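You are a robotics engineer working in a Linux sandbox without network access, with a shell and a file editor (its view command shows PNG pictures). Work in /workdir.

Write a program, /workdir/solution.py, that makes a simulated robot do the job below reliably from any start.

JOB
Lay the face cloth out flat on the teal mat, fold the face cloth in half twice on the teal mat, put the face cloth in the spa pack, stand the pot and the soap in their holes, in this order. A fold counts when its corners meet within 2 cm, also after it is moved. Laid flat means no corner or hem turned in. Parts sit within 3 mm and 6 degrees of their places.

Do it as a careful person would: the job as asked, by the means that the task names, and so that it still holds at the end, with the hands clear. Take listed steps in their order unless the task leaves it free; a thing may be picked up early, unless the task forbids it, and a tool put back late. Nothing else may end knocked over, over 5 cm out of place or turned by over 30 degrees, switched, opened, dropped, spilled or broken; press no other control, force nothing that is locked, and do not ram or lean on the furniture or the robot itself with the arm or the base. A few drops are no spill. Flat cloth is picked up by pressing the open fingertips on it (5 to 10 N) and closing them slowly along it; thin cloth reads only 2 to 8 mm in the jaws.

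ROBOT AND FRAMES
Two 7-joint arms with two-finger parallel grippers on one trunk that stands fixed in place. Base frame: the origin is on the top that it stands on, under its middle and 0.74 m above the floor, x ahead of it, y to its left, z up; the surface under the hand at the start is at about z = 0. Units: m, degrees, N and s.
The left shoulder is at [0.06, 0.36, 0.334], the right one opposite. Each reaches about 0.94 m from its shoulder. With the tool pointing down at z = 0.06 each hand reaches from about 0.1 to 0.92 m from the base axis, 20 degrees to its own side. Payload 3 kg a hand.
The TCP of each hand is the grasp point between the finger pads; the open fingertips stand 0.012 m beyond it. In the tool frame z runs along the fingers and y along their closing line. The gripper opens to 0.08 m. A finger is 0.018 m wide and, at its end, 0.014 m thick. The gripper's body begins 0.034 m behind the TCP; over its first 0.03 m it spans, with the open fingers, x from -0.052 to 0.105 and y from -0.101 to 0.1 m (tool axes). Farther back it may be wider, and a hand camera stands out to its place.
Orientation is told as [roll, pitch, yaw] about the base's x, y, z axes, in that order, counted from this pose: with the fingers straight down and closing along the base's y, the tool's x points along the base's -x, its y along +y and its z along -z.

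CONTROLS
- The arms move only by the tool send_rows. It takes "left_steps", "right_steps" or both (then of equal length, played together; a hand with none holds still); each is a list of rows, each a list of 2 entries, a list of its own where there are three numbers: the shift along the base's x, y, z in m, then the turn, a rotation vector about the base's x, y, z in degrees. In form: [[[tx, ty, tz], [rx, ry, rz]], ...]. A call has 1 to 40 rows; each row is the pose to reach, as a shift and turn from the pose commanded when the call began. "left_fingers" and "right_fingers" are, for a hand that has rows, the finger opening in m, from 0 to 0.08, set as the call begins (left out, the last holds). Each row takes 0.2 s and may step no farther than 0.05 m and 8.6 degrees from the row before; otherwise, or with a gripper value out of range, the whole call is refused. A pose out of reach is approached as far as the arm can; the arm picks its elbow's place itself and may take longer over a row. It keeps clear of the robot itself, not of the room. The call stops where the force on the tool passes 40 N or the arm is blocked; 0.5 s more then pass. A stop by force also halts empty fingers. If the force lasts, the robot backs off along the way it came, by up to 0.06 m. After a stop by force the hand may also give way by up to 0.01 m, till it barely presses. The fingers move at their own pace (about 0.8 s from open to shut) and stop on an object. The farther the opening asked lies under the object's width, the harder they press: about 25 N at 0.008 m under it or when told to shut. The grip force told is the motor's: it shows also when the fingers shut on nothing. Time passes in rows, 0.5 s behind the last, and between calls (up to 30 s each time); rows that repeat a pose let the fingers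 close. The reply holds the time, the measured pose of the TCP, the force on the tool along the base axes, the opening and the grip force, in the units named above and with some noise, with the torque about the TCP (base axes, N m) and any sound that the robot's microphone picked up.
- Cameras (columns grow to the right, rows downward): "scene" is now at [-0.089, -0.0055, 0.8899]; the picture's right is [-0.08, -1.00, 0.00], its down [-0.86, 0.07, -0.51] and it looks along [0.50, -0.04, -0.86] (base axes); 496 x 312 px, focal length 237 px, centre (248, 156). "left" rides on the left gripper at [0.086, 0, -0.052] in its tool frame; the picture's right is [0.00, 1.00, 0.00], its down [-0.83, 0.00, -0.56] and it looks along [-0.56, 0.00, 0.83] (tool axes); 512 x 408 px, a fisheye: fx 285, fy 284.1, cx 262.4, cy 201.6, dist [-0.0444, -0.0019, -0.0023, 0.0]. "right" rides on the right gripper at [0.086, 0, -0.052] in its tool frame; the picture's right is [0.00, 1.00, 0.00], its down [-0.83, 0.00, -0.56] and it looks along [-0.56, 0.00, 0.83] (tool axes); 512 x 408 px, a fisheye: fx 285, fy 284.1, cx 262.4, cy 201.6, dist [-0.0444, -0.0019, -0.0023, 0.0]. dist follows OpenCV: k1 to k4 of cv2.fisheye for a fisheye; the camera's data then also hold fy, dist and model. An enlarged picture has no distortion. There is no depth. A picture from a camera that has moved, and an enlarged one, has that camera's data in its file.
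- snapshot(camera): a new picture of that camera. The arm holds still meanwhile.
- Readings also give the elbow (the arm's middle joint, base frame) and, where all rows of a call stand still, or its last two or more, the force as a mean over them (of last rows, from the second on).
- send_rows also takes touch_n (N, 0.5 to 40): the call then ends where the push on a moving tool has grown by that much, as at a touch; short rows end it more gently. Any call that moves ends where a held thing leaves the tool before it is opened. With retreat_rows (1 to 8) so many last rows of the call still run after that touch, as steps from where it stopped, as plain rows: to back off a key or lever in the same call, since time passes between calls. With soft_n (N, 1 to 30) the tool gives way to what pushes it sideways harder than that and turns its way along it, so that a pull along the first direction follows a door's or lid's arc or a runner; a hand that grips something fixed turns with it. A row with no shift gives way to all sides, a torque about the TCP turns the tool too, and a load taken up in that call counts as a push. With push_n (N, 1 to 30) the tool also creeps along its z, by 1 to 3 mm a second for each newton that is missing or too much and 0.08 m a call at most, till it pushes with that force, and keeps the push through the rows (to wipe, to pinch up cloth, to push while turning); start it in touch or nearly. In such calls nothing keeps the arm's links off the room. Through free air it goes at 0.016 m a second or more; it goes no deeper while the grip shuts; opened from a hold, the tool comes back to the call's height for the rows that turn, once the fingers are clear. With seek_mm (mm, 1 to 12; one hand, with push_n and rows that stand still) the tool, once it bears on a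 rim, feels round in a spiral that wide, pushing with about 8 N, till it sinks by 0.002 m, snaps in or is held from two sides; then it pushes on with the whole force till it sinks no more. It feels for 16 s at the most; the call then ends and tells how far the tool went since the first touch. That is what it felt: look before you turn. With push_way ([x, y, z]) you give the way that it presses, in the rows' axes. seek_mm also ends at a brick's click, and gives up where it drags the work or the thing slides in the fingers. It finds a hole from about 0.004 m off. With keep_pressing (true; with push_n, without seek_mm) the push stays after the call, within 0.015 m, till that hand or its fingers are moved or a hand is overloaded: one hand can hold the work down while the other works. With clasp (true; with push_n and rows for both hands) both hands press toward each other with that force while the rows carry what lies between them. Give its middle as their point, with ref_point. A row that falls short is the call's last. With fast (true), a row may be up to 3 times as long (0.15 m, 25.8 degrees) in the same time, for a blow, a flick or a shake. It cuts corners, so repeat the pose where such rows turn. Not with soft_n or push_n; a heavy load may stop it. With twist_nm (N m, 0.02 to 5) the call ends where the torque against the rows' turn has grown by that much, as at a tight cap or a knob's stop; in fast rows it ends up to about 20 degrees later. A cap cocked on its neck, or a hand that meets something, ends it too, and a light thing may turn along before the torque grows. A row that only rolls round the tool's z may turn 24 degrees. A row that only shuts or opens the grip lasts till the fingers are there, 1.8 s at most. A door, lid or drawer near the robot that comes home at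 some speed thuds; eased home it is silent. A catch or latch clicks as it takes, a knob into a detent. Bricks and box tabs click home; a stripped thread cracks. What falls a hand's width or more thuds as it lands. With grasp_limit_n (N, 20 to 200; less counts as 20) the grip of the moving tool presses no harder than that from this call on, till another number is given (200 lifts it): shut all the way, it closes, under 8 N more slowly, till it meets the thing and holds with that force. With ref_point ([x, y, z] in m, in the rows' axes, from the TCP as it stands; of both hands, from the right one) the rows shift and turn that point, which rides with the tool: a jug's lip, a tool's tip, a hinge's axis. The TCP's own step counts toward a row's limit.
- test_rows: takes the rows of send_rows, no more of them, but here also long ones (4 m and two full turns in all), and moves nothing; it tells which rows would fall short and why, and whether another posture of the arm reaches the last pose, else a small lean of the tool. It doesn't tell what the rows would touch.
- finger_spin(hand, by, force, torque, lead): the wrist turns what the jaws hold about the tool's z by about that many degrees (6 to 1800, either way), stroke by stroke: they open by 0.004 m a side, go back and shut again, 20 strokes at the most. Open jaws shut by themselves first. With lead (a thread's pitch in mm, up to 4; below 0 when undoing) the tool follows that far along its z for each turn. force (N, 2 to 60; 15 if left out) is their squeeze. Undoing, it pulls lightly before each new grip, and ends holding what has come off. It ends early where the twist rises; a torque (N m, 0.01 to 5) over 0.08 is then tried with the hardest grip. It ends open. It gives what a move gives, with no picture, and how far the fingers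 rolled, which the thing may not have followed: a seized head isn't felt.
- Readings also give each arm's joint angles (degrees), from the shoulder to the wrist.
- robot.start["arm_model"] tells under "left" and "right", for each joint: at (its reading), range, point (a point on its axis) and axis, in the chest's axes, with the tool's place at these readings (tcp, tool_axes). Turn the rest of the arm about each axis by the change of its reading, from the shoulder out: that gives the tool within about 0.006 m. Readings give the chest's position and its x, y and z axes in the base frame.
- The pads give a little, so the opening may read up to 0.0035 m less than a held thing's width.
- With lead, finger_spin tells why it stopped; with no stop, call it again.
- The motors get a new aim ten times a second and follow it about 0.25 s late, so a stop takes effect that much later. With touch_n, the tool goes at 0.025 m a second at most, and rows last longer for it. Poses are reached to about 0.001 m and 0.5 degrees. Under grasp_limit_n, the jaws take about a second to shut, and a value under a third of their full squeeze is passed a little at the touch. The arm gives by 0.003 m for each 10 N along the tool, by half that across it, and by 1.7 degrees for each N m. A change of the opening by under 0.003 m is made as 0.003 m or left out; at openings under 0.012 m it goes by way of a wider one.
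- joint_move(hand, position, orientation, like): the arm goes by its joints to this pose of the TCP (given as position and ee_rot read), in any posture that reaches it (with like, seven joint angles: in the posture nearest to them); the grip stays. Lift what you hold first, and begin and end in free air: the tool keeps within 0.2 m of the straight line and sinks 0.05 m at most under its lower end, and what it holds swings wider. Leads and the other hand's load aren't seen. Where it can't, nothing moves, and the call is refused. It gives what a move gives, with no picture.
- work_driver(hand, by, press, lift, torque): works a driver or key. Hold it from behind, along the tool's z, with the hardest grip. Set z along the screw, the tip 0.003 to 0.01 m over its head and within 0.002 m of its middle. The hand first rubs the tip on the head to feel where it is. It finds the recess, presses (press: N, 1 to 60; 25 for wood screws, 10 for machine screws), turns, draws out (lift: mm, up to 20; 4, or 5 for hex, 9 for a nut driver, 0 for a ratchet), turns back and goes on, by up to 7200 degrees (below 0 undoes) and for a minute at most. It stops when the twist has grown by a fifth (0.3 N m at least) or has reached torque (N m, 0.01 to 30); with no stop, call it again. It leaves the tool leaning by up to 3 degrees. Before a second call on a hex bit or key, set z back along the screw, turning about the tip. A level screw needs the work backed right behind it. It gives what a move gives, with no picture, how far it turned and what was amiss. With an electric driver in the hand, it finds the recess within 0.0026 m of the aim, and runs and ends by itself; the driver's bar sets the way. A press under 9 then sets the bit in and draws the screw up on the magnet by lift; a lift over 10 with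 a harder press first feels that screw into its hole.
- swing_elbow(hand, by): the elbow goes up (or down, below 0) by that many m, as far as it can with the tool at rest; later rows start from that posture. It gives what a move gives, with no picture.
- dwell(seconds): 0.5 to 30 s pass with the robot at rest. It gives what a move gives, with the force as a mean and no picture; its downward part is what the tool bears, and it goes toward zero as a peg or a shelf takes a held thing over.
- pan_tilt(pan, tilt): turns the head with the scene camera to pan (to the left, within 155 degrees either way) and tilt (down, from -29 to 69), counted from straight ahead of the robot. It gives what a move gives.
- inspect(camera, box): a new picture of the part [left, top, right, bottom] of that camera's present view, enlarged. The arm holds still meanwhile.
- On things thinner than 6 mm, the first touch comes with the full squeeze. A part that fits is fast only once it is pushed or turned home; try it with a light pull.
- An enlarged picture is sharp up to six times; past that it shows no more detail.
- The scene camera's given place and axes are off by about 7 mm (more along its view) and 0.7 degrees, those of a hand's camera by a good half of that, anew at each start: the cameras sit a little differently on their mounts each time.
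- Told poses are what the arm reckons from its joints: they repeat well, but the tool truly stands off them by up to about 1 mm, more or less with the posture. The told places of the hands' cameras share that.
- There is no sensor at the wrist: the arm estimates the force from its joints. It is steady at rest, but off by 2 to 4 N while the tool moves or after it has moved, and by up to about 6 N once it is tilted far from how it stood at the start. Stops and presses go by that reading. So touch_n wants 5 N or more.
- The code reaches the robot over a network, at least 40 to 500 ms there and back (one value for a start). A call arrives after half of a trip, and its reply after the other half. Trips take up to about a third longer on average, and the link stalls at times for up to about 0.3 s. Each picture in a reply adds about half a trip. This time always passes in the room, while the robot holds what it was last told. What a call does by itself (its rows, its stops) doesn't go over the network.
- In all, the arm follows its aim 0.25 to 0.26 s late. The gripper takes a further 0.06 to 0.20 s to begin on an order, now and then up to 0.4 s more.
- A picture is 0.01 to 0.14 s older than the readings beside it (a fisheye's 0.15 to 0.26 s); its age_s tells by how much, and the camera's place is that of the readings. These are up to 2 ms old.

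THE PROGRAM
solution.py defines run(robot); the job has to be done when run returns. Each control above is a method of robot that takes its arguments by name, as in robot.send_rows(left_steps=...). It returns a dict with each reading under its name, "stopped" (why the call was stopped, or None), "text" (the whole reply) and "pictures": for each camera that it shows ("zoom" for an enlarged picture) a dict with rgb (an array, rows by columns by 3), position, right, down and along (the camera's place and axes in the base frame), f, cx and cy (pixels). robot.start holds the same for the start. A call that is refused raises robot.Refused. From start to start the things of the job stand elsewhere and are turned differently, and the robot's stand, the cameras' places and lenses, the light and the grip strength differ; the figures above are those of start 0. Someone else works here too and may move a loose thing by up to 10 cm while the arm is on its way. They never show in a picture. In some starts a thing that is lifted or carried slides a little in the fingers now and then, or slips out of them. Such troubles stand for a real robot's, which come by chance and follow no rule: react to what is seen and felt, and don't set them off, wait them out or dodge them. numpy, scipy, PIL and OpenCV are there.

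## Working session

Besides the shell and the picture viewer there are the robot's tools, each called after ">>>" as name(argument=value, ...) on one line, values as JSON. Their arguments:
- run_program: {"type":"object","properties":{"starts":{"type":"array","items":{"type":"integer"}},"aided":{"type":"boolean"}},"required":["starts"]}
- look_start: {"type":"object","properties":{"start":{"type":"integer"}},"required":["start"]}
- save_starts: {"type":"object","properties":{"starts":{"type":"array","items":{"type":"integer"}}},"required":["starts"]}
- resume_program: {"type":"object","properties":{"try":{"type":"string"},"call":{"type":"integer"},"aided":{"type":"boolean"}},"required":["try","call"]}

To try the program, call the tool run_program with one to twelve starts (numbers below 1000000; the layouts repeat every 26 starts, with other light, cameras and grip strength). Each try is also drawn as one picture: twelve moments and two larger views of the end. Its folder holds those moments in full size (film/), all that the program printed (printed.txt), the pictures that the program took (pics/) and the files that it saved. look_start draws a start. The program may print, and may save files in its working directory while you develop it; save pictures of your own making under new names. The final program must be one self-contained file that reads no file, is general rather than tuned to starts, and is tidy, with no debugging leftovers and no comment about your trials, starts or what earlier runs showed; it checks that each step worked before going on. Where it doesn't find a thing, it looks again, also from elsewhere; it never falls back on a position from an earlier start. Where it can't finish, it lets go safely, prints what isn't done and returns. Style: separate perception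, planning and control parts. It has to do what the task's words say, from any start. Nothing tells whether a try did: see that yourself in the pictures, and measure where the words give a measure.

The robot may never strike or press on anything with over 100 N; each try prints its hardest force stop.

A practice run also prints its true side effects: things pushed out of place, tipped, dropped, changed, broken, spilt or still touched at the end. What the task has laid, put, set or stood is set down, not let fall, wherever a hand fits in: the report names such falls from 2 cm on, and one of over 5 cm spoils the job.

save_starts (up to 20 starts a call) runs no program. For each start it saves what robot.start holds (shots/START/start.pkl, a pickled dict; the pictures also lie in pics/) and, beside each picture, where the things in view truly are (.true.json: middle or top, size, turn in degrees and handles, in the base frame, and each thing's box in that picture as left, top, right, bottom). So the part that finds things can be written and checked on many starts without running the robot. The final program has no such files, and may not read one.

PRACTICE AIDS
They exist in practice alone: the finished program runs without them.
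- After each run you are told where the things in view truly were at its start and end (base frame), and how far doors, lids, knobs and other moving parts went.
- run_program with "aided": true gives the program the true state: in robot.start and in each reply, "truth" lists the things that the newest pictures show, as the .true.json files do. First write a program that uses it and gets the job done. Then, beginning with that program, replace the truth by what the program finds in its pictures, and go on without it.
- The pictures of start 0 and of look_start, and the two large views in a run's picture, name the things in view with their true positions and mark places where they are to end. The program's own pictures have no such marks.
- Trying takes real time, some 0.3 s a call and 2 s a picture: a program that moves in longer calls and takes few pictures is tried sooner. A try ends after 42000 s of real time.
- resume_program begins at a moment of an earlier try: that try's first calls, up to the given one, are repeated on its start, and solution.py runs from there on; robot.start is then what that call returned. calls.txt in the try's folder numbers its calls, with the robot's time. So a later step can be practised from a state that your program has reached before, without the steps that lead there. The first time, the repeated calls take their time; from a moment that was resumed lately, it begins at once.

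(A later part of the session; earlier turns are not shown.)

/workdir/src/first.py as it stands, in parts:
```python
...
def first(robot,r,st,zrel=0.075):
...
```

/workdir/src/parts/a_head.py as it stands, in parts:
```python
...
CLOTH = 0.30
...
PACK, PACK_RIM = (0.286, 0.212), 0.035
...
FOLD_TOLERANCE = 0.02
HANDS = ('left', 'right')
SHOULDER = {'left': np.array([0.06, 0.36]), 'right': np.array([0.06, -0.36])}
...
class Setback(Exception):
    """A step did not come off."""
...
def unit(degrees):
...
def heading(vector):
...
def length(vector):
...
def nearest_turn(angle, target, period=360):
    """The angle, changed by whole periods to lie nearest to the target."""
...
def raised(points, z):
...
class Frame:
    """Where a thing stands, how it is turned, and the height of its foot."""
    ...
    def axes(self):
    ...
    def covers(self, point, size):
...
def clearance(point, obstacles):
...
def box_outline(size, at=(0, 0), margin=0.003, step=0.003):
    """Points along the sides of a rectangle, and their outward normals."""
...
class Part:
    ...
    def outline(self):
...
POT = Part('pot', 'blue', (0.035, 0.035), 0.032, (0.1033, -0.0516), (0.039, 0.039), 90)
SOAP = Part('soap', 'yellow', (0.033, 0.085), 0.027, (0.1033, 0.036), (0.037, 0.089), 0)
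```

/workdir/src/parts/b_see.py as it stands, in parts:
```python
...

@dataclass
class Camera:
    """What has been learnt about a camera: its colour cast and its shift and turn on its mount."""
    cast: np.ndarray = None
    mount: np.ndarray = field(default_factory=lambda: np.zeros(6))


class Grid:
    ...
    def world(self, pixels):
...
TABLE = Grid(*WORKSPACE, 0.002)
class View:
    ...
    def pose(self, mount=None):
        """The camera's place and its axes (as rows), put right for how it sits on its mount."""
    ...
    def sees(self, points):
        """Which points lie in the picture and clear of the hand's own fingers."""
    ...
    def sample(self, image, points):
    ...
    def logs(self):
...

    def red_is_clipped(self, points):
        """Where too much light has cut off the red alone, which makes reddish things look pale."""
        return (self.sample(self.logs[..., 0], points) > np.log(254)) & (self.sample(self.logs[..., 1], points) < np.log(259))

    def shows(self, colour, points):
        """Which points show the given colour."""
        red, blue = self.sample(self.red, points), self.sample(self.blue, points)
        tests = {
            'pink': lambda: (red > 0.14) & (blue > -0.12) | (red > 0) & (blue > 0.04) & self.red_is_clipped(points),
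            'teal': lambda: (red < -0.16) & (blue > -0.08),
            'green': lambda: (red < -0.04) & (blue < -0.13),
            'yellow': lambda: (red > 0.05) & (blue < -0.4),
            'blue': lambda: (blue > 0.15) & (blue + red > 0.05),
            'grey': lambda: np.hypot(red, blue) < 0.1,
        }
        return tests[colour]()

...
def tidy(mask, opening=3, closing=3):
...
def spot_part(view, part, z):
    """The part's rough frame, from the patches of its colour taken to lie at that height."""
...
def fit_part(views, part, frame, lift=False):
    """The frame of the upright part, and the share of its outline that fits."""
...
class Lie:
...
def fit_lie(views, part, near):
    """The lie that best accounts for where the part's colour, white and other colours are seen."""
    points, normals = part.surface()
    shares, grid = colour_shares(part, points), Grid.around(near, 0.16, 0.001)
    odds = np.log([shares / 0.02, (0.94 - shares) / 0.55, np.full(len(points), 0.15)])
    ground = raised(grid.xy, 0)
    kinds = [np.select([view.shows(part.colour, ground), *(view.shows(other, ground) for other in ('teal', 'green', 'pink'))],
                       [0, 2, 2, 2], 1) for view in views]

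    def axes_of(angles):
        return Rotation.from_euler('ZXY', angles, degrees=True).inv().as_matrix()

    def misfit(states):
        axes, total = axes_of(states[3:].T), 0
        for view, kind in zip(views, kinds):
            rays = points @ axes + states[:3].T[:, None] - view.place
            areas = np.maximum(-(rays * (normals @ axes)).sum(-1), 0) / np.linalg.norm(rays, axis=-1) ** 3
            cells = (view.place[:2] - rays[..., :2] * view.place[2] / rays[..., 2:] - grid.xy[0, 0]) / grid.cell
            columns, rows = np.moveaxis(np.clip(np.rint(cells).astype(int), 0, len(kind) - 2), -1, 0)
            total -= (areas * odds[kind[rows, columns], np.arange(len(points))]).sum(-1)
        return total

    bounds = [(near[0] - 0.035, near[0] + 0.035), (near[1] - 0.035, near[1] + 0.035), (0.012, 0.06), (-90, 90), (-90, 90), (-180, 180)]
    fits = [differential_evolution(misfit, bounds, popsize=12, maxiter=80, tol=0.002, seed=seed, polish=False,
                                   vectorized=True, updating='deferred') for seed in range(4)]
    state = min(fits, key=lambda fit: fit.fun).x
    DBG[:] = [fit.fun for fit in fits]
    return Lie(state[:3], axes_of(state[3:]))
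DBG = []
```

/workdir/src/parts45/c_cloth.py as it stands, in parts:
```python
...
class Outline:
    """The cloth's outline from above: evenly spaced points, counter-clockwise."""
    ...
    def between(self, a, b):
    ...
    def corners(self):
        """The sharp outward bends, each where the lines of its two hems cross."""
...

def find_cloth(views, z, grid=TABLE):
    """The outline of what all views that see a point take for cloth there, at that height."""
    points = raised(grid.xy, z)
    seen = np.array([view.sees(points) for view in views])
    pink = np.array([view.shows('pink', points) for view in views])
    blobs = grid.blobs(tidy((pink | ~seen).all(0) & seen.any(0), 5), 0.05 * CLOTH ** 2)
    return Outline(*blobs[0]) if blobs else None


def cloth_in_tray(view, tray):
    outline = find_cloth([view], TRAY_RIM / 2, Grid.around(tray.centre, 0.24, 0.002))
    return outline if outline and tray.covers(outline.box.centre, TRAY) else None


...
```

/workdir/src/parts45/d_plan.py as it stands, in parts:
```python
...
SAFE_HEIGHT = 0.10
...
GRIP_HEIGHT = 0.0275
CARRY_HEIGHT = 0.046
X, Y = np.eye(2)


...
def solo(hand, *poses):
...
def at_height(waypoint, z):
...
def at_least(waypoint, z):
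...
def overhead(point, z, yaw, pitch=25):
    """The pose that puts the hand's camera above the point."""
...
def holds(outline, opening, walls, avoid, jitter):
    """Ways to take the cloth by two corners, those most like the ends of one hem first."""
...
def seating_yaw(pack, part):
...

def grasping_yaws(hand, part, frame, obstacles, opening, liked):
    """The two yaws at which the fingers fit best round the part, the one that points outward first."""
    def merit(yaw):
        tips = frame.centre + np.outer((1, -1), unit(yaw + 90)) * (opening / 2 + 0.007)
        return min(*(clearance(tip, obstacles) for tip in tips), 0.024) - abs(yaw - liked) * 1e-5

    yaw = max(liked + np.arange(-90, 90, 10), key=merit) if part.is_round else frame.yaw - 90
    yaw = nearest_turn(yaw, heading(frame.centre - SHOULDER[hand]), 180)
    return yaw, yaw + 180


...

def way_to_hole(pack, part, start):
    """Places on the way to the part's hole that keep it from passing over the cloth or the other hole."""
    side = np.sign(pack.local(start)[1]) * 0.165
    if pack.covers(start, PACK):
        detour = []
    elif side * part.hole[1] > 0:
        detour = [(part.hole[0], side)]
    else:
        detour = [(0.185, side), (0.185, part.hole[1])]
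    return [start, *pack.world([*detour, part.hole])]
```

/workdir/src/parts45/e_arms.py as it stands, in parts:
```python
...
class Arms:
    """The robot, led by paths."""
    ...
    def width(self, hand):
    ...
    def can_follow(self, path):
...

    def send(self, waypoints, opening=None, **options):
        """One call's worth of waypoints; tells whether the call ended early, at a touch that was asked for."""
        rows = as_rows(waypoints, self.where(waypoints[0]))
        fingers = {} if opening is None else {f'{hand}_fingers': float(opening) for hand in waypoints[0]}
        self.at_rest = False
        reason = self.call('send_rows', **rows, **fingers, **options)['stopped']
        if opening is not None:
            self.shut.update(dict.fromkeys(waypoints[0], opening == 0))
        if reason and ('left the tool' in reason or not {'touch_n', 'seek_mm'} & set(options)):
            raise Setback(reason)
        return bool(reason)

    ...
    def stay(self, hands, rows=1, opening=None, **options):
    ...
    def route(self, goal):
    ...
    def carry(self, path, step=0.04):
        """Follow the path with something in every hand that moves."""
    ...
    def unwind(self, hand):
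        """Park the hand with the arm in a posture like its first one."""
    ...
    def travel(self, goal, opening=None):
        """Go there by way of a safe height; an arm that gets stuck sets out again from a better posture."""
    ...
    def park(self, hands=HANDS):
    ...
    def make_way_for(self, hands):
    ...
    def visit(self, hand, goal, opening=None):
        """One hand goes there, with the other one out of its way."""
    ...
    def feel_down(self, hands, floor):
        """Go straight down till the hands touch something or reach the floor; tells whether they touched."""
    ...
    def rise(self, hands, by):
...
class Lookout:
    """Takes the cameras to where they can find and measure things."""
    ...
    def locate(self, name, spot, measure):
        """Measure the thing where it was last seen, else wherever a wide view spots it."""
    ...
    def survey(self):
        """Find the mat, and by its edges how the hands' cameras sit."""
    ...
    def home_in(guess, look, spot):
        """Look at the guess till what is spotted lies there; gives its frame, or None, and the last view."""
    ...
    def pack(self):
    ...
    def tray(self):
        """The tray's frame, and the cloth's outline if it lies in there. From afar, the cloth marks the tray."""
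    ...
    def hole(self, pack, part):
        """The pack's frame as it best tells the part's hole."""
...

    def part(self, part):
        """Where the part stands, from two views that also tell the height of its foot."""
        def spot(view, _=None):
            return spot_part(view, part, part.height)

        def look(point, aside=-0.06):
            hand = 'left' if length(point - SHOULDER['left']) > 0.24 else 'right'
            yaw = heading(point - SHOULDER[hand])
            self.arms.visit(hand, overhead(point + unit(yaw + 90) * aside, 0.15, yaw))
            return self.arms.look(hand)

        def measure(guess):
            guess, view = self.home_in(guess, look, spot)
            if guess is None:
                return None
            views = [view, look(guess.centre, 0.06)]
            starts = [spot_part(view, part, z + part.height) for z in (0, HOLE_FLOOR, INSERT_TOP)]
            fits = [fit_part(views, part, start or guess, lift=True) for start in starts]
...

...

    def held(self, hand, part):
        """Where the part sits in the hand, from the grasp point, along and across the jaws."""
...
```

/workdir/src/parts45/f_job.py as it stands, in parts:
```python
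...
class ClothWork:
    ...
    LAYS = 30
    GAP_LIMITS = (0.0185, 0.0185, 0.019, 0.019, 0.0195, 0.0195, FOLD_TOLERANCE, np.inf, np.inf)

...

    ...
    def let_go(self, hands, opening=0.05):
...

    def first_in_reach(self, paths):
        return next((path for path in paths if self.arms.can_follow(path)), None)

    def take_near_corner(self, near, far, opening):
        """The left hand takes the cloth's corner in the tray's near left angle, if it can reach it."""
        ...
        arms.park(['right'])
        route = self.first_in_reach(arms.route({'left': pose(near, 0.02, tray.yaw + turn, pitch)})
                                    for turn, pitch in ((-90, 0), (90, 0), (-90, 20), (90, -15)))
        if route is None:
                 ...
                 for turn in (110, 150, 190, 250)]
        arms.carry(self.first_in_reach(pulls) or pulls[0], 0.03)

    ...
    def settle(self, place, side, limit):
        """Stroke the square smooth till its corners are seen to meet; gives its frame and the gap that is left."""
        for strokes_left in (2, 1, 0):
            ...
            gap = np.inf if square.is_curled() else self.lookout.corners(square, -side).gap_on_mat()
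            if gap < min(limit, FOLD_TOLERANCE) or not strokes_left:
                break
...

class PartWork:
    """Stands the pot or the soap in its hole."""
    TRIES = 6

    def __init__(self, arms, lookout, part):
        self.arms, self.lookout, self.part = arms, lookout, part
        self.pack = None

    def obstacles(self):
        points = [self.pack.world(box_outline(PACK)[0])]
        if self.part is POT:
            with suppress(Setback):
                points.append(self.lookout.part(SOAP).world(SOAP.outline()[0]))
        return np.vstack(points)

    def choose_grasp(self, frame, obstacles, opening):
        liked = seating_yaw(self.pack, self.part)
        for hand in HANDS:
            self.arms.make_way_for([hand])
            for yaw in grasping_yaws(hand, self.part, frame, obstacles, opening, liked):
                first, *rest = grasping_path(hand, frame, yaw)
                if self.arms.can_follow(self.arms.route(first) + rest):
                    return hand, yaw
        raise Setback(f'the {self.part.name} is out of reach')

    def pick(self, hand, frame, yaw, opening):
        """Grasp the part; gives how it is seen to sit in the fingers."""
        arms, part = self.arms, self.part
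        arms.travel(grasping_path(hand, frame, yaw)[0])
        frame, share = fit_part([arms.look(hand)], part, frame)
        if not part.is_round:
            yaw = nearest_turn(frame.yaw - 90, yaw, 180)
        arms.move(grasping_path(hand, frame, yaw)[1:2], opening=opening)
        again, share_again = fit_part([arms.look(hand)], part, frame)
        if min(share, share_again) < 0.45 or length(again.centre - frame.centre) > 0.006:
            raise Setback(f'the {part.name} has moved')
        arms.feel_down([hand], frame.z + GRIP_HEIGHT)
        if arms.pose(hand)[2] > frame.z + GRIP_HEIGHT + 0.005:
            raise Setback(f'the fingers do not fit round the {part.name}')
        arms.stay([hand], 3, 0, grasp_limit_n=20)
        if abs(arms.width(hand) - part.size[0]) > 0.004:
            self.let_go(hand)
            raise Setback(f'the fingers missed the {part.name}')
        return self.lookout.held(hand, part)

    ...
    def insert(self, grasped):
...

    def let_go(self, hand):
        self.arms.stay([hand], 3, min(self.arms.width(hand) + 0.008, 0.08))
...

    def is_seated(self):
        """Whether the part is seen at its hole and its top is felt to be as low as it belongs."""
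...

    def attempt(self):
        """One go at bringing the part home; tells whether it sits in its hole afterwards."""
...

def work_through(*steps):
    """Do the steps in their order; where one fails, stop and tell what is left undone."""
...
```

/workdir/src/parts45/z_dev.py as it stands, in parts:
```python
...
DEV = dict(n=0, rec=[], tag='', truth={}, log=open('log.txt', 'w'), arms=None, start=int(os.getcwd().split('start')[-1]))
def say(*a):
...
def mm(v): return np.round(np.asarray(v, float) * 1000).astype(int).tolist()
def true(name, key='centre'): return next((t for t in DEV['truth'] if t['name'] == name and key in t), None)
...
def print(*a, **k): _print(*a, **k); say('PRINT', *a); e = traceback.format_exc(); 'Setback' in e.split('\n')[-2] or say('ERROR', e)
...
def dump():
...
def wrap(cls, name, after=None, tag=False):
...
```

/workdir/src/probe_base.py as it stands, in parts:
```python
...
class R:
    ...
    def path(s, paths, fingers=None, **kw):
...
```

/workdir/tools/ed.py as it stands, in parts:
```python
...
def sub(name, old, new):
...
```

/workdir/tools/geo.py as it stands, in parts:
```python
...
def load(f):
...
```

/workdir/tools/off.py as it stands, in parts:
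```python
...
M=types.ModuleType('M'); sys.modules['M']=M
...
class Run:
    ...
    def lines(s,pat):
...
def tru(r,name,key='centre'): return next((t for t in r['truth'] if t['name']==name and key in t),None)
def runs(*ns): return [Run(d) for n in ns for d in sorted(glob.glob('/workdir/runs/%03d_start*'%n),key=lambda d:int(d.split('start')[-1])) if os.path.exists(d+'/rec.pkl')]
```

```bash
cd /workdir && python3 - <<'E'
import pickle,json,numpy as np,glob
np.set_printoptions(precision=4,suppress=True)
s=pickle.load(open('shots/2/start.pkl','rb'))
m=s['arm_model']['left']
print(m.keys() if isinstance(m,dict) else type(m))
print(json.dumps(m,default=lambda a:np.round(a,4).tolist())[:2500])
print(s['left_position'],s['left_ee_rot'],s['chest position'])
for k in list(range(13))+[25]:
    try: T=json.load(open(f'shots/{k}/pics/000_scene.true.json'))['things']
    except Exception as e: print(k,e); continue
    g=lambda n:next((t for t in T if t['name']==n and 'centre' in t),None)
    o=[]
    for n in('night cream pot','boxed soap','spa pack'):
        t=g(n); o.append('%s %s r%.3f'%(t['centre'][:2],t['yaw'],np.hypot(t['centre'][0]-.06,t['centre'][1]-.36)) if t else '-')
    print(k,*o,sep=' | ')
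E
```

```text
dict_keys(['at', 'range', 'point', 'axis', 'slides', 'tcp', 'tool_axes'])
{"at": [-3.37, -6.41, -0.91, 136.04, -0.2, 50.42, -4.4], "range": [[-164.0, 164.0], [-99.0, 99.0], [-164.0, 164.0], [6.0, 174.0], [-164.0, 164.0], [-33.0, 179.0], [-209.0, 119.0]], "point": [[0.06, 0.36, 0.0], [0.06, 0.36, 0.0], [0.0248, 0.3579, 0.3141], [0.1065, 0.3641, 0.3233], [0.454, 0.3897, 0.1419], [0.454, 0.3897, 0.1419], [0.5416, 0.3961, 0.0349]], "axis": [[0.0, 0.0, -1.0], [-0.0587, 0.9983, 0.0], [0.1115, 0.0066, -0.9937], [-0.0745, 0.9972, -0.0018], [-0.7682, -0.0562, 0.6377], [-0.0723, 0.9974, 0.0009], [0.0008, -0.0009, 1.0]], "slides": [false, false, false, false, false, false, false], "tcp": [0.5416, 0.3962, -0.0651], "tool_axes": [[-1.0, 0.0045, 0.0008], [0.0045, 1.0, 0.0009], [-0.0008, 0.0009, -1.0]]}
[0.5416, 0.3959, 0.2686] [0.0, 0.0, -0.3] [0.0001, -0.0, 0.3341]
0 | [0.403, 0.186] 102.0 r0.385 | [0.375, 0.302] 14.0 r0.320 | [0.579, 0.244] 85.0 r0.532
1 | [0.375, 0.287] 88.0 r0.323 | [0.387, 0.362] 117.0 r0.327 | [0.567, 0.345] 90.0 r0.507
2 | [0.418, 0.243] 101.0 r0.377 | [0.347, 0.32] -52.0 r0.290 | [0.551, 0.451] -81.0 r0.499
3 | [0.401, 0.279] 80.0 r0.350 | [0.37, 0.351] 114.0 r0.310 | [0.579, 0.343] 87.0 r0.519
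4 | [0.41, 0.258] 104.0 r0.365 | [0.379, 0.374] -87.0 r0.319 | [0.576, 0.343] 89.0 r0.516
5 | [0.387, 0.277] 86.0 r0.337 | [0.338, 0.359] -166.0 r0.278 | [0.571, 0.375] -99.0 r0.511
6 | [0.371, 0.248] 94.0 r0.331 | [0.33, 0.356] 54.0 r0.270 | [0.565, 0.345] 80.0 r0.505
7 | [0.414, 0.274] 92.0 r0.364 | [0.361, 0.355] 111.0 r0.301 | [0.578, 0.337] 91.0 r0.519
8 | [0.408, 0.264] 96.0 r0.361 | [0.386, 0.364] -144.0 r0.326 | [0.565, 0.345] 88.0 r0.505
9 | [0.405, 0.259] 93.0 r0.359 | [0.331, 0.392] -48.0 r0.273 | [0.575, 0.34] 93.0 r0.515
10 | [0.395, 0.258] 79.0 r0.350 | [0.355, 0.358] -21.0 r0.295 | [0.562, 0.343] 86.0 r0.502
11 | [0.41, 0.286] 100.0 r0.358 | [0.384, 0.374] 131.0 r0.324 | [0.578, 0.383] -86.0 r0.519
12 | [0.381, 0.289] 117.0 r0.329 | [0.33, 0.363] 68.0 r0.270 | [0.581, 0.339] 94.0 r0.521
25 [Errno 2] No such file or directory: 'shots/25/pics/000_scene.true.json'
```

```bash
cd /workdir && for d in runs/04[0-6]_start* runs/03[5-9]_start*; do n=${d##*start}; l=$((n%26)); if [[ $l =~ ^(2|5|6|9|10|12)$ ]] && [ -f $d/log.txt ]; then if grep -q " soap \[" $d/log.txt; then echo "== $d layout $l"; grep -E " soap \[|held|joint 4|set_on_mat|RES seated soap" $d/log.txt | awk '/ soap \[/{f=1} f' | tail -n 7 | cut -c1-170; fi; fi; done 2>/dev/null | head -150
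```

```text
== runs/045_start244 layout 10
 189  318.4 held [-1.2  0.4] tcp [395.1, 259.5, 26.9, 55.5] TRUE [394, 259] 80.0 tilt 0 foot 0.0
 192  326.6 held [0.2 0.2] tcp [621.6, 443.5, 73.9, -94.1] TRUE [622, 443] -70.0 tilt 0 foot 0.047
 211  350.1 soap [355.5, 358.6] -21.4 z-3.6 TRUE [355, 358] -21.0 tilt 0 foot 0.0
 225  366.6 held [1.1 0.5] tcp [355.1, 359.3, 27.8, 68.5] TRUE [355, 359] -21.0 tilt 0 foot 0.0
 228  371.9 held [-1.5  1.3] tcp [533.9, 449.1, 73.1, -4.0] TRUE [533, 448] -94.0 tilt 0 foot 0.045
 231  378.2    TXT send_rows stopped in row 3 (left hand): it sank and bears again, or is held from two sides; the commanded pose is now the measured one
 240  388.8 RES seated soap True TRUE [535, 447] -94.0 tilt 0 foot 0.008 [-1.5 -0.8]
== runs/045_start298 layout 12
 390  774.4 soap [329.5, 363.5] 68.1 z1.2 TRUE [330, 363] 68.0 tilt 0 foot 0.0
 411  803.3 held [-0.9  0.3] tcp [380.5, 288.9, 27.1, -85.6] TRUE [381, 289] 117.0 tilt 0 foot 0.0
 414  810.2 held [-0.3  0.4] tcp [626.3, 445.0, 73.0, -85.6] TRUE [627, 445] 117.0 tilt 0 foot 0.046
 433  840.1 soap [329.5, 363.5] 68.0 z1.3 TRUE [330, 363] 68.0 tilt 0 foot 0.0
 447  860.7 held [0.6 0.7] tcp [329.7, 363.6, 26.8, -22.4] TRUE [330, 363] 68.0 tilt 0 foot 0.0
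 450  865.5 held [0.4 0.3] tcp [535.9, 439.8, 73.6, 4.5] TRUE [537, 439] 95.0 tilt 0 foot 0.047
 460  881.9 RES seated soap True TRUE [539, 438] 95.0 tilt 0 foot 0.008 [-0.7 -2.1]
== runs/045_start318 layout 6
 327  542.9 soap [328.8, 357.7] 53.7 z4.8 TRUE [330, 356] 54.0 tilt 0 foot 0.0
 348  567.9 held [0.2 1.9] tcp [371.8, 248.9, 27.4, -99.7] TRUE [372, 248] 93.0 tilt 0 foot 0.0
 351  574.8 held [0.9 1.5] tcp [635.0, 438.6, 73.5, -99.4] TRUE [635, 438] 93.0 tilt 0 foot 0.046
 370  599.8 soap [328.9, 357.7] 54.0 z4.2 TRUE [330, 356] 54.0 tilt 0 foot 0.0
 384  619.2 held [0.6 1.1] tcp [330.5, 357.3, 27.2, -36.4] TRUE [330, 357] 54.0 tilt 0 foot 0.0
 387  624.2 held [-2.4  1.9] tcp [546.1, 453.1, 73.1, -9.8] TRUE [546, 453] 80.0 tilt 0 foot 0.046
 397  637.6 RES seated soap True TRUE [549, 454] 80.0 tilt 0 foot 0.008 [ 1.3 -1.3]
== runs/046_start236 layout 2
  89  105.5 soap [347.0, 321.0] -52.4 z2.4 TRUE [347, 320] -52.0 tilt 0 foot 0.0
 100  118.0 held [0.4 0.7] tcp [346.6, 320.8, 27.4, 37.9] TRUE [346, 321] -52.0 tilt 0 foot 0.0
 101  119.5    TXT send_rows left hand out of reach, approached as far as the arm can: row 2 (row 2: joint 4 at its end (1 is at the shoulder); short by 0.01 m and 0.0 de
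 102  120.5    TXT send_rows left hand out of reach, approached as far as the arm can: row 1 (row 1: joint 4 at its end (1 is at the shoulder); short by 0.036 m and 0.0 d
 103  121.3    TXT send_rows left hand out of reach, approached as far as the arm can: row 1 (row 1: joint 4 at its end (1 is at the shoulder); short by 0.033 m and 0.0 d
== runs/046_start239 layout 5
  95  139.7 soap [337.5, 360.0] 13.5 z0.2 TRUE [338, 359] -166.0 tilt 0 foot 0.0
 106  155.5 held [1. 1.] tcp [338.2, 359.6, 27.9, -76.5] TRUE [339, 359] -167.0 tilt 0 foot 0.0
== runs/046_start240 layout 6
  70   93.3 soap [328.6, 356.4] 53.9 z0.8 TRUE [330, 356] 54.0 tilt 0 foot 0.0
  81  109.1 held [1.3 1.3] tcp [329.8, 357.1, 27.4, -36.6] TRUE [330, 357] 53.0 tilt 0 foot 0.0
== runs/046_start243 layout 9
 120  192.4 soap [330.0, 392.6] -47.6 z3.3 TRUE [331, 392] -48.0 tilt 0 foot 0.0
 131  209.4 held [-0.7  1.2] tcp [329.9, 391.7, 27.5, 42.4] TRUE [330, 393] -47.0 tilt 0 foot 0.0
== runs/046_start270 layout 10
  70  101.9 soap [355.0, 358.3] -21.1 z-3.4 TRUE [355, 358] -21.0 tilt 0 foot 0.0
  81  117.1 held [0.3 1.1] tcp [353.1, 358.2, 28.1, 68.7] TRUE [353, 359] -21.0 tilt 0 foot 0.0
== runs/037_start187 layout 5
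 319  640.9 soap [338.3, 359.0] 14.4 z1.2 TRUE [338, 359] -166.0 tilt 0 foot 0.0
 340  670.9 held [-0.1  1.1] tcp [387.3, 276.3, 27.7, -99.2] TRUE [388, 277] 86.0 tilt 0 foot 0.0
 343  674.9 held [-1.  1.] tcp [504.3, 281.4, 73.7, -98.8] TRUE [505, 282] 87.0 tilt 0 foot 0.046
 362  704.1 soap [337.8, 359.0] 14.3 z-1.2 TRUE [338, 359] -166.0 tilt 0 foot 0.0
 376  728.3 held [2.  1.4] tcp [337.7, 359.2, 27.4, -76.6] TRUE [338, 359] -166.0 tilt 0 foot 0.0
 379  736.3 held [1.7 0.8] tcp [588.6, 267.3, 73.3, -9.1] TRUE [589, 267] -99.0 tilt 0 foot 0.046
 391  771.3 RES seated soap True TRUE [584, 271] -100.0 tilt 0 foot 0.008 [-0.9 -0.7]
== runs/038_start213 layout 5
 394  653.9 soap [337.0, 359.4] 13.9 z-2.0 TRUE [338, 359] -166.0 tilt 0 foot 0.0
 417  677.8 held [-0.9  1. ] tcp [337.7, 246.0, 27.2, -98.8] TRUE [338, 245] 87.0 tilt 0 foot 0.0
 420  683.3 held [-1.   0.8] tcp [503.9, 281.6, 73.9, -98.8] TRUE [504, 281] 87.0 tilt 1 foot 0.047
 439  707.2 soap [337.2, 359.6] 13.8 z-2.0 TRUE [338, 359] -166.0 tilt 0 foot 0.0
 453  722.0 held [-0.4  0.9] tcp [337.9, 358.3, 27.9, -75.7] TRUE [338, 359] -166.0 tilt 0 foot 0.0
 456  728.0 held [-1.   1.1] tcp [588.5, 268.9, 73.2, -9.0] TRUE [588, 269] -100.0 tilt 1 foot 0.045
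 468  759.1 RES seated soap True TRUE [584, 272] -99.0 tilt 0 foot 0.008 [-1.3 -2.6]
```

```bash
cd /workdir && cp -r src/parts src/parts46 && PYTHONPATH=tools python3 - <<'E'
from ed import *
# perception
sub('b_see.py', "    DBG[:] = [fit.fun for fit in fits]\n", "")
sub('b_see.py', "axes_of(state[3:]))\nDBG = []\n", "axes_of(state[3:]))\n\n")
sub('b_see.py', "lift)\n\n\n\n@dataclass\nclass Lie", "lift)\n\n\n@dataclass\nclass Lie")
between('b_see.py', "    def red_is_clipped", "    def shows", '''    def is_clipped(self, channel, points, level=246):
        """Where too much light has cut that channel off, which makes things look pale."""
        return self.sample(self.logs[..., channel], points) > np.log(level + 8)

''')
sub('b_see.py', """            'pink': lambda: (red > 0.14) & (blue > -0.12) | (red > 0) & (blue > 0.04) & self.red_is_clipped(points),
""", """            'pink': lambda: ((red > 0.14) & (blue > -0.12)
                             | (red > 0) & (blue > 0.04) & self.is_clipped(0, points) & ~self.is_clipped(1, points, 251)),
""")
between('c_cloth.py', "def find_cloth", "def cloth_in_tray", '''def find_cloth(views, z, grid=TABLE):
    """The outline of what is taken for cloth, at that height, by all views that can tell."""
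    points = raised(grid.xy, z)
    seen = np.array([view.sees(points) for view in views])
    pink = np.array([view.shows('pink', points) for view in views]) & seen
    unsure = np.array([view.is_clipped(0, points) for view in views]) | ~seen
    blobs = grid.blobs(tidy((pink | unsure).all(0) & pink.any(0), 5), 0.05 * CLOTH ** 2)
    return Outline(*blobs[0]) if blobs else None


''')
# planning
between('d_plan.py', "def grasping_yaws", "def way_to_hole", '''def finger_room(centre, yaw, opening, obstacles):
    """How far the middles of the open fingers stay from the obstacles."""
    return min(clearance(centre + side * unit(yaw + 90) * (opening / 2 + 0.007), obstacles) for side in (1, -1))


def grasping_yaws(hand, part, frame, obstacles, opening, liked):
    """The two yaws at which the fingers fit best round the part, the one that points outward first."""
    def merit(yaw):
        return min(finger_room(frame.centre, yaw, opening, obstacles), 0.024) - abs(yaw - liked) * 1e-5

    yaw = max(liked + np.arange(-90, 90, 10), key=merit) if part.is_round else frame.yaw - 90
    yaw = nearest_turn(yaw, heading(frame.centre - SHOULDER[hand]), 180)
    return yaw, yaw + 180


def grasping_path(hand, frame, yaw):
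    """The close look from above, the last look on the way down, and the grasp."""
    return solo(hand, overhead(frame.centre, frame.z + SAFE_HEIGHT, yaw), pose(frame.centre, frame.z + 0.06, yaw),
                pose(frame.centre, frame.z + GRIP_HEIGHT, yaw))


def carrying_path(hand, places, first_yaw, yaw, grip_height=GRIP_HEIGHT):
    yaws = [first_yaw] + [yaw] * (len(places) - 1)
    return solo(hand, *[pose(xy, CARRY_HEIGHT + grip_height, yaw) for xy, yaw in zip(places, yaws)])


@dataclass
class Righting:
    """A grip on a part that lies askew, the points of the part's surface, and the pitch that would right it."""
    grip: np.ndarray
    opening: float
    surface: np.ndarray
    wanted: float

    def grip_height(self, pitch):
        """How high the grasp point stands over the part's lowest point once the hand has pitched that far."""
        points = self.surface - self.grip[:3]
        return float(np.max(np.column_stack([points[:, :2] @ unit(self.grip[3]), points[:, 2]]) @ unit(pitch - 90)))

    @property
    def pitch(self):
        """As much of the wanted pitch as leaves the gripper's body clear of the table. The part tips the rest."""
        pitches = np.arange(min(self.wanted, 88), 0, -2)
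        return next((pitch for pitch in pitches if self.grip_height(pitch) + unit(pitch) @ BODY_EDGE > 0.006), 0.0)

    def turning_path(self, hand, place, yaw):
        pitches = np.linspace(0, self.pitch, 4)
        return solo(hand, *[pose(place, self.grip_height(pitch) + 0.014, yaw, pitch) for pitch in pitches])


def rightings(part, lie, walls):
    """Ways to take a part that lies askew, the best first. A box on its side or back is first stood on its end."""
    across, along, up = lie.axes
    surface, on_side = lie.middle + part.surface()[0] @ lie.axes, not part.is_round and abs(across[2]) > 0.72
    upward = along * np.sign(along[2]) if on_side else up
    if part.is_round:
        yaws = heading(up) + np.arange(0, 360, 90 if abs(up[2]) < 0.94 else 20)
    else:
        yaws = heading(up if on_side else across) + np.array([90, 270])
    rated = []
    for yaw in yaws:
        lean = -upward[:2] @ unit(yaw)
        wanted = nearest_turn(heading((upward[2], lean)), 20) if abs(upward[:2] @ unit(yaw + 90)) < 0.65 else 0.0
        spot = lie.middle + (0, 0, 0.004)
        if wanted > 60 and not part.is_round:
            spot = spot + along * np.sign(along @ raised(-unit(yaw), 1)) * 0.026
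        opening = np.ptp(surface[:, :2] @ unit(yaw + 90)) + 0.01
        cost = max(0.009 - finger_room(spot[:2], yaw, opening, walls), 0) * 2e4 + opening * 2e3 - np.clip(wanted, -90, 90)
        rated.append((cost, Righting(pose(spot[:2], spot[2], yaw), opening, surface, wanted)))
    return [righting for _, righting in sorted(rated, key=lambda entry: entry[0])]


''')
sub('d_plan.py', "CARRY_HEIGHT = 0.046\n", "CARRY_HEIGHT = 0.046\nBODY_EDGE = (0.034, -0.052)\n")
# lookout
between('e_arms.py', "    def part(self, part):", "    def held(", '''    def from_beside(self, point, offset, z):
        """A view of the point from that far beyond it and to its left, as the arm reaches out."""
        hand = 'left' if length(point - SHOULDER['left']) > 0.24 else 'right'
        frame = Frame(point, heading(point - SHOULDER[hand]))
        with suppress(Setback):
            self.arms.visit(hand, overhead(frame.world(offset), z, frame.yaw))
        return self.arms.look(hand)

    def part(self, part):
        """Where the part stands upright on the table."""
        def spot(view, _=None):
            return spot_part(view, part, part.height)

        def measure(guess):
            guess, view = self.home_in(guess, lambda point: self.from_beside(point, (0, -0.06), 0.15), spot)
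            if guess is None:
                return None
            frame, share = fit_part([view, self.from_beside(guess.centre, (0, 0.06), 0.15)], part, guess, lift=True)
            return replace(frame, z=0.0) if share > 0.45 else None

        return self.locate(part.name, spot, measure)

    def lie(self, part):
        """How the part lies, from three slanting views."""
        def look(point):
            return [self.from_beside(point, offset, 0.11) for offset in ((0, 0.11), (-0.08, 0), (0, -0.11))]

        def spot(views, _):
            spots = [frame.centre for frame in (spot_part(view, part, part.height) for view in views) if frame]
            return Frame(np.median(spots, 0)) if spots else None

        def measure(guess):
            guess, views = self.home_in(guess, look, spot)
            return guess and fit_lie(views, part, guess.centre)

        return self.locate(part.name, lambda view: spot_part(view, part, part.height), measure)

''')
# job
sub('f_job.py', "(0.0185, 0.0185, 0.019, 0.019, 0.0195, 0.0195, FOLD_TOLERANCE, np.inf, np.inf)", "(0.0185,) * 2 + (0.019,) * 3 + (0.0195,) * 7 + (FOLD_TOLERANCE,) * 3 + (np.inf,) * 2")
sub('f_job.py', '''"""Stroke the square smooth till its corners are seen to meet; gives its frame and the gap that is left."""''', '''"""Stroke the square smooth where its top has curled back; gives its frame and the gap between its corners."""''')
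sub('f_job.py', "if gap < min(limit, FOLD_TOLERANCE) or not strokes_left:", "if gap < 0.03 or not strokes_left:")
sub('f_job.py', '''    def first_in_reach(self, paths):
        return next((path for path in paths if self.arms.can_follow(path)), None)

''', '')
sub('f_job.py', '''        route = self.first_in_reach(arms.route({'left': pose(near, 0.02, tray.yaw + turn, pitch)})''', '''        route = arms.first_in_reach(arms.route({'left': pose(near, 0.02, tray.yaw + turn, pitch)})''')
sub('f_job.py', "arms.carry(self.first_in_reach(pulls)", "arms.carry(arms.first_in_reach(pulls)")
sub('e_arms.py', "    def send(self, waypoints", '''    def first_in_reach(self, paths):
        return next(filter(self.can_follow, paths), None)

    def send(self, waypoints''')
between('f_job.py', "class PartWork:", "    def pick(self", '''class PartWork:
    """Stands the pot or the soap in its hole."""
    TRIES = 14

    def __init__(self, arms, lookout, part):
        self.arms, self.lookout, self.part = arms, lookout, part
        self.pack = None
        self.misses = 0

    def walls(self):
        return self.pack.world(box_outline(PACK)[0])

    def obstacles(self):
        points = [self.walls()]
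        if self.part is POT:
            with suppress(Setback):
                points.append(self.lookout.part(SOAP).world(SOAP.outline()[0]))
        return np.vstack(points)

    def can_lift_from(self, hand, path):
        self.arms.make_way_for([hand])
        return self.arms.can_follow([*self.arms.route(path[0]), *path[1:], at_least(path[-1], SAFE_HEIGHT)])

    def choose_grasp(self, frame, obstacles, opening):
        liked = seating_yaw(self.pack, self.part)
        for hand in HANDS:
            for yaw in grasping_yaws(hand, self.part, frame, obstacles, opening, liked):
                if self.can_lift_from(hand, grasping_path(hand, frame, yaw)):
                    return hand, yaw
        raise Setback(f'the {self.part.name} is out of reach')

    def choose_righting(self, lie):
        """The best grip that is in reach; after a miss, the next one."""
        options = rightings(self.part, lie, self.walls())
        skip = self.misses % len(options)
        for hand, righting in itertools.product(HANDS, options[skip:] + options[:skip]):
            if self.can_lift_from(hand, solo(hand, righting.grip)):
                return hand, righting
        raise Setback(f'the {self.part.name} is out of reach')

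    def grasp(self, hand, narrowest, widest):
        self.arms.stay([hand], 3, 0, grasp_limit_n=20)
        if not narrowest < self.arms.width(hand) < widest:
            self.let_go(hand, max(widest - self.arms.width(hand), 0.008))
            raise Setback(f'the fingers missed the {self.part.name}')

''')
sub('f_job.py', '''        arms.stay([hand], 3, 0, grasp_limit_n=20)
        if abs(arms.width(hand) - part.size[0]) > 0.004:
            self.let_go(hand)
            raise Setback(f'the fingers missed the {part.name}')
''', '''        self.grasp(hand, part.size[0] - 0.004, part.size[0] + 0.004)
''')
between('f_job.py', "    def let_go(self, hand):", "    def is_seated", '''    def let_go(self, hand, widen=0.008):
        self.lookout.last_seen[self.part.name] = Frame(self.arms.pose(hand)[:2])
        self.arms.stay([hand], 3, min(self.arms.width(hand) + widen, 0.08))
        self.arms.rise([hand], 0.04)

    def set_on_mat(self, hand, righting=None):
        """Set the held part down where the left hand takes it with ease, righting it if it was taken askew."""
        arms = self.arms
        here, handy = arms.pose(hand), self.lookout.mat.world((-0.08, 0.08))
        places, yaw = [here[:2], handy], heading(handy - SHOULDER[hand])
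        if self.pack.covers(here[:2], PACK):
            places[1:] = way_to_hole(self.pack, self.part, handy)[-2::-1]
        grip_height = righting.grip_height if righting else lambda pitch: GRIP_HEIGHT
        try:
            arms.carry(carrying_path(hand, places, here[3], yaw, grip_height(0)), 0.03)
            if righting:
                turns = [righting.turning_path(hand, handy, yaw - turn) for turn in (0, 35, 70)]
                arms.carry(arms.first_in_reach(turns) or turns[0][:1], 0.02)
        finally:
            if arms.holds(hand):
                arms.feel_down([hand], grip_height(arms.pose(hand)[4]) - 0.005)
            self.let_go(hand, 0.012)

    def stand_up(self, lie):
        """Take the part as it lies and stand it on the mat."""
        arms = self.arms
        hand, righting = self.choose_righting(lie)
        self.misses += 1
        arms.travel(at_height({hand: righting.grip}, righting.surface[:, 2].max() + 0.022), righting.opening)
        if arms.feel_down([hand], righting.grip[2]):
            arms.rise([hand], 0.002)
        righting = replace(righting, grip=arms.pose(hand))
        self.grasp(hand, self.part.height - 0.005, righting.opening - 0.002)
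        self.set_on_mat(hand, righting)
        self.misses = 0

''')
between('f_job.py', "    def attempt(self):", "def work_through", '''    def bring_home(self):
        """Take the part from where it stands on the table; tells whether it sits in its hole afterwards."""
        part = self.part
        obstacles, frame = self.obstacles(), self.lookout.part(part)
        self.pack = self.lookout.hole(self.pack, part)
        opening = part.size[0] + 0.018
        hand, yaw = self.choose_grasp(frame, obstacles, opening)
        grasped = self.pick(hand, frame, yaw, opening)
        if hand == 'right':
            self.set_on_mat(hand)
            return False
        self.insert(grasped)
        return self.is_seated()

    def try_again(self):
        """See how the part has come to lie and go on from there; tells whether it sits in its hole afterwards."""
        lie = self.lookout.lie(self.part)
        is_upright = lie.tilt < 20
        if is_upright and length(lie.centre - self.pack.world(self.part.hole)) < 0.008 and self.is_seated():
            return True
        has_room = not self.pack.covers(lie.centre, np.array(PACK) + 0.05)
        if is_upright and has_room and lie.middle[2] < self.part.height / 2 + 0.009:
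            return self.bring_home()
        self.stand_up(lie)
        return False

    def recover(self):
        """Set down what is still held, note where a lost part fell, and ease the arm's posture."""
        for hand in HANDS:
            with suppress(Setback):
                if self.arms.holds(hand):
                    self.set_on_mat(hand)
                elif self.arms.shut[hand] and self.arms.pose(hand)[2] < SAFE_HEIGHT:
                    self.let_go(hand)
        with suppress(Setback):
            self.arms.unwind('left')

    def carry_out(self):
        for attempt in [self.bring_home] + [self.try_again] * self.TRIES:
            trouble = Setback(f'the {self.part.name} does not sit in its hole')
            try:
                self.pack = self.lookout.pack()
                if attempt():
                    return
            except Setback as setback:
                trouble = setback
                self.recover()
        raise trouble


''')
E
tools/build.sh; grep -n "red_is_clipped" -r src/parts tools | head
```

```text
1986 solution.py
```

```bash
cd /workdir && PYTHONPATH=tools python3 - <<'E'
from ed import *
sub('d_plan.py', "    upward = along * np.sign(along[2]) if on_side else up\n", "    upward = along * np.sign(along[2]) if on_side or not part.is_round and up[2] < -0.5 else up\n")
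sub('d_plan.py', "max(0.009 - finger_room(spot[:2], yaw, opening, walls), 0) * 2e4", "max(0.012 - finger_room(spot[:2], yaw, opening, walls), 0) * 1e4")
sub('f_job.py', "[righting.turning_path(hand, handy, yaw - turn) for turn in (0, 35, 70)]", "[righting.turning_path(hand, handy, inward) for inward in (-35, -70, 0)]")
sub('f_job.py', "            if arms.holds(hand):\n                arms.feel_down", "            if self.is_in(hand):\n                arms.feel_down")
sub('f_job.py', '''            with suppress(Setback):
                if self.arms.holds(hand):
                    self.set_on_mat(hand)
                elif self.arms.shut[hand] and self.arms.pose(hand)[2] < SAFE_HEIGHT:
                    self.let_go(hand)
''', '''            if self.is_in(hand):
                with suppress(Setback):
                    self.set_on_mat(hand)
            elif self.arms.shut[hand] and self.arms.pose(hand)[2] < SAFE_HEIGHT:
                self.note_at(hand)
''')
sub('f_job.py', '''        self.lookout.last_seen[self.part.name] = Frame(self.arms.pose(hand)[:2])
''', '''        self.note_at(hand)
''')
sub('f_job.py', '''    def walls(self):
        return self.pack.world(box_outline(PACK)[0])

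    def obstacles''', '''    def is_in(self, hand):
        return self.arms.holds(hand) and self.arms.width(hand) > self.part.height - 0.005

    def note_at(self, hand):
        self.lookout.last_seen[self.part.name] = Frame(self.arms.pose(hand)[:2])

    def walls(self):
        return self.pack.world(box_outline(PACK)[0])

    def obstacles''')
E
cat >> src/parts/z_dev.py <<'E'
def after_lie(s, L, part):
    t = true(FULL[part.name]); say('RES lie', part.name, mm(L.middle), 'tilt %.0f lean %.0f' % (L.tilt, heading(L.axes[2])), 'TRUE', t and (mm(t['centre']), t['tilt'], t['foot_top_z'])); dump()
wrap(Lookout, 'lie', after_lie)
wrap(PartWork, 'choose_righting', lambda s, r, lie: say('righting', r[0], mm(r[1].grip[:3]), 'yaw %.0f open %.1f wanted %.0f pitch %.0f' % (r[1].grip[3], r[1].opening * 1000, r[1].wanted, r[1].pitch)))
wrap(PartWork, 'grasp', lambda s, r, h, *a: say('grasped', mm(s.arms.pose(h)[:3]), 'w%.1f' % (s.arms.width(h) * 1000)))
wrap(PartWork, 'stand_up', None, True)
wrap(PartWork, 'note_at', lambda s, r, h: say('left at', mm(s.arms.pose(h)[:3]), np.round(s.arms.pose(h)[3:]), 'w%.1f' % (s.arms.width(h) * 1000)))
E
cat > src/x47.py <<'E'


# ---- experiment 47: parts let go over walls and hole edges, then recovered ----
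POT_AT = [(0.131, -0.0516), (0.136, -0.0516), (0.147, -0.0516), (0.152, -0.0516), (0.156, -0.0516), (0.111, -0.0516), (0.1033, -0.0596), (0.121, -0.0516), (0.126, -0.048), (0.143, -0.03), (0.1033, -0.11), (0.1033, -0.085)]
SOAP_AT = [(0.1033, 0.046), (0.1033, 0.056), (0.1033, 0.076), (0.1033, 0.091), (0.15, 0.036), (0.1033, 0.121), (0.1033, 0.136), (0.109, 0.036), (0.115, 0.04), (0.135, 0.036), (0.15, 0.036), (0.1033, 0.106)]
def _run(robot):
    arms = Arms(robot); lookout = Lookout(arms); lookout.survey(); k = DEV['start'] % 13
    for part, at in ((POT, POT_AT[k]), (SOAP, SOAP_AT[k])):
        work = PartWork(arms, lookout, part); work.TRIES = 7
        def drop(grasped):
            del work.insert
            pack = work.pack; here = arms.pose('left'); places = way_to_hole(pack, part, here[:2]); places[-1] = pack.world(at)
            arms.carry(carrying_path('left', places, here[3], seating_yaw(pack, part)), 0.03)
            work.let_go('left', 0.02); say('RES dropped', part.name, at); raise Setback('dropped')
        work.insert = drop
        try: work.carry_out(); say('RES done', part.name)
        except Setback as e: say('RES FAILED', part.name, e)
    arms.park()
E
tools/build.sh src/parts/z_dev.py src/x47.py && python3 - <<'E'
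import sys; sys.path.insert(0,'/workdir/tools')
from off import *
FULL={'pot':'night cream pot','soap':'boxed soap'}
for R in runs(46)[:12]:
  for part in (M.POT,M.SOAP):
    for n,l in R.lines('RES viewed '+part.name):
        if (R.start,part.name)==(236,'soap'): continue
        rs=[r for r in R.rec if r['n']<=n][-6:]; t=next(filter(None,(tru(q,FULL[part.name]) for q in rs))); vs=[R.view(rs[i]) for i in (2,3,4)]
        p=next(filter(None,(tru(q,'spa pack') for q in R.rec[::-1]))); pack=M.Frame(np.array(p['centre'][:2]),p['yaw'])
        sp=[M.spot_part(v,part,part.height) for v in vs]; near=np.median([s.centre for s in sp if s],0)
        L=M.fit_lie(vs,part,near); rr=M.rightings(part,L,pack.world(M.box_outline(M.PACK)[0]))
        print(R.start,part.name,t['tilt'],'%.0f'%L.tilt,*['| yaw %.0f op %.0f want %.0f p %.0f h %.0f,%.0f'%((r.grip[3]-pack.yaw)%360,r.opening*1000,r.wanted,r.pitch,r.grip_height(0)*1000,r.grip_height(r.pitch)*1000) for r in rr[:2]],flush=True)
E
```

```text
2150 solution.py
234 pot 55 55 | yaw 358 op 45 want 55 p 45 h 27,21 | yaw 178 op 45 want -55 p 0 h 27,27
234 soap 11 10 | yaw 90 op 44 want 10 p 10 h 25,18 | yaw 270 op 44 want -10 p 0 h 25,25
235 pot 139 140 | yaw 356 op 45 want 140 p 46 h 27,21 | yaw 266 op 56 want 180 p 50 h 27,25
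235 soap 0 5 | yaw 90 op 45 want 1 p 1 h 19,19 | yaw 270 op 45 want -1 p 0 h 19,19
236 pot 89 89 | yaw 182 op 45 want 89 p 50 h 22,26 | yaw 92 op 43 want 0 p 0 h 22,22
237 pot 89 88 | yaw 182 op 45 want 88 p 50 h 22,26 | yaw 2 op 45 want -88 p 0 h 22,22
237 soap 27 27 | yaw 92 op 47 want 26 p 26 h 36,18 | yaw 272 op 47 want -26 p 0 h 36,36
239 pot 35 36 | yaw 10 op 45 want 36 p 36 h 27,19 | yaw 190 op 45 want -36 p 0 h 27,27
239 soap 37 37 | yaw 270 op 44 want 37 p 37 h 40,17 | yaw 90 op 44 want -37 p 0 h 40,40
240 pot 0 6 | yaw 196 op 46 want 6 p 6 h 22,21 | yaw 176 op 47 want 5 p 5 h 22,21
240 soap 29 31 | yaw 268 op 47 want 31 p 31 h 38,18 | yaw 88 op 47 want -31 p 0 h 38,38
241 pot 0 11 | yaw 171 op 45 want 11 p 11 h 23,20 | yaw 191 op 47 want 11 p 11 h 23,21
241 soap 29 35 | yaw 271 op 51 want 1 p 1 h 24,23 | yaw 91 op 51 want -1 p 0 h 24,24
242 pot 130 133 | yaw 4 op 45 want 133 p 46 h 27,21 | yaw 184 op 45 want -133 p 0 h 27,27
242 soap 0 7 | yaw 90 op 46 want 1 p 1 h 20,19 | yaw 270 op 46 want -1 p 0 h 20,20
243 pot 0 1 | yaw 116 op 45 want 1 p 1 h 20,20 | yaw 136 op 45 want 1 p 1 h 20,20
243 soap 148 154 | yaw 291 op 55 want 81 p 81 h 32,70 | yaw 111 op 55 want -81 p 0 h 28,28
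245 pot 0 2 | yaw 147 op 45 want 2 p 2 h 21,20 | yaw 127 op 45 want 2 p 2 h 21,20
245 soap 0 7 | yaw 91 op 46 want 2 p 2 h 20,19 | yaw 271 op 46 want -2 p 0 h 20,20
264 pot 89 89 | yaw 180 op 45 want 89 p 50 h 22,25 | yaw 90 op 43 want 0 p 0 h 22,22
264 soap 0 5 | yaw 269 op 45 want 2 p 2 h 20,19 | yaw 89 op 45 want -2 p 0 h 20,20
270 pot 0 2 | yaw 348 op 45 want 2 p 2 h 21,20 | yaw 8 op 45 want 2 p 2 h 21,20
270 soap 90 70 | yaw 89 op 46 want 88 p 88 h 25,69 | yaw 269 op 46 want -88 p 0 h 25,25
```

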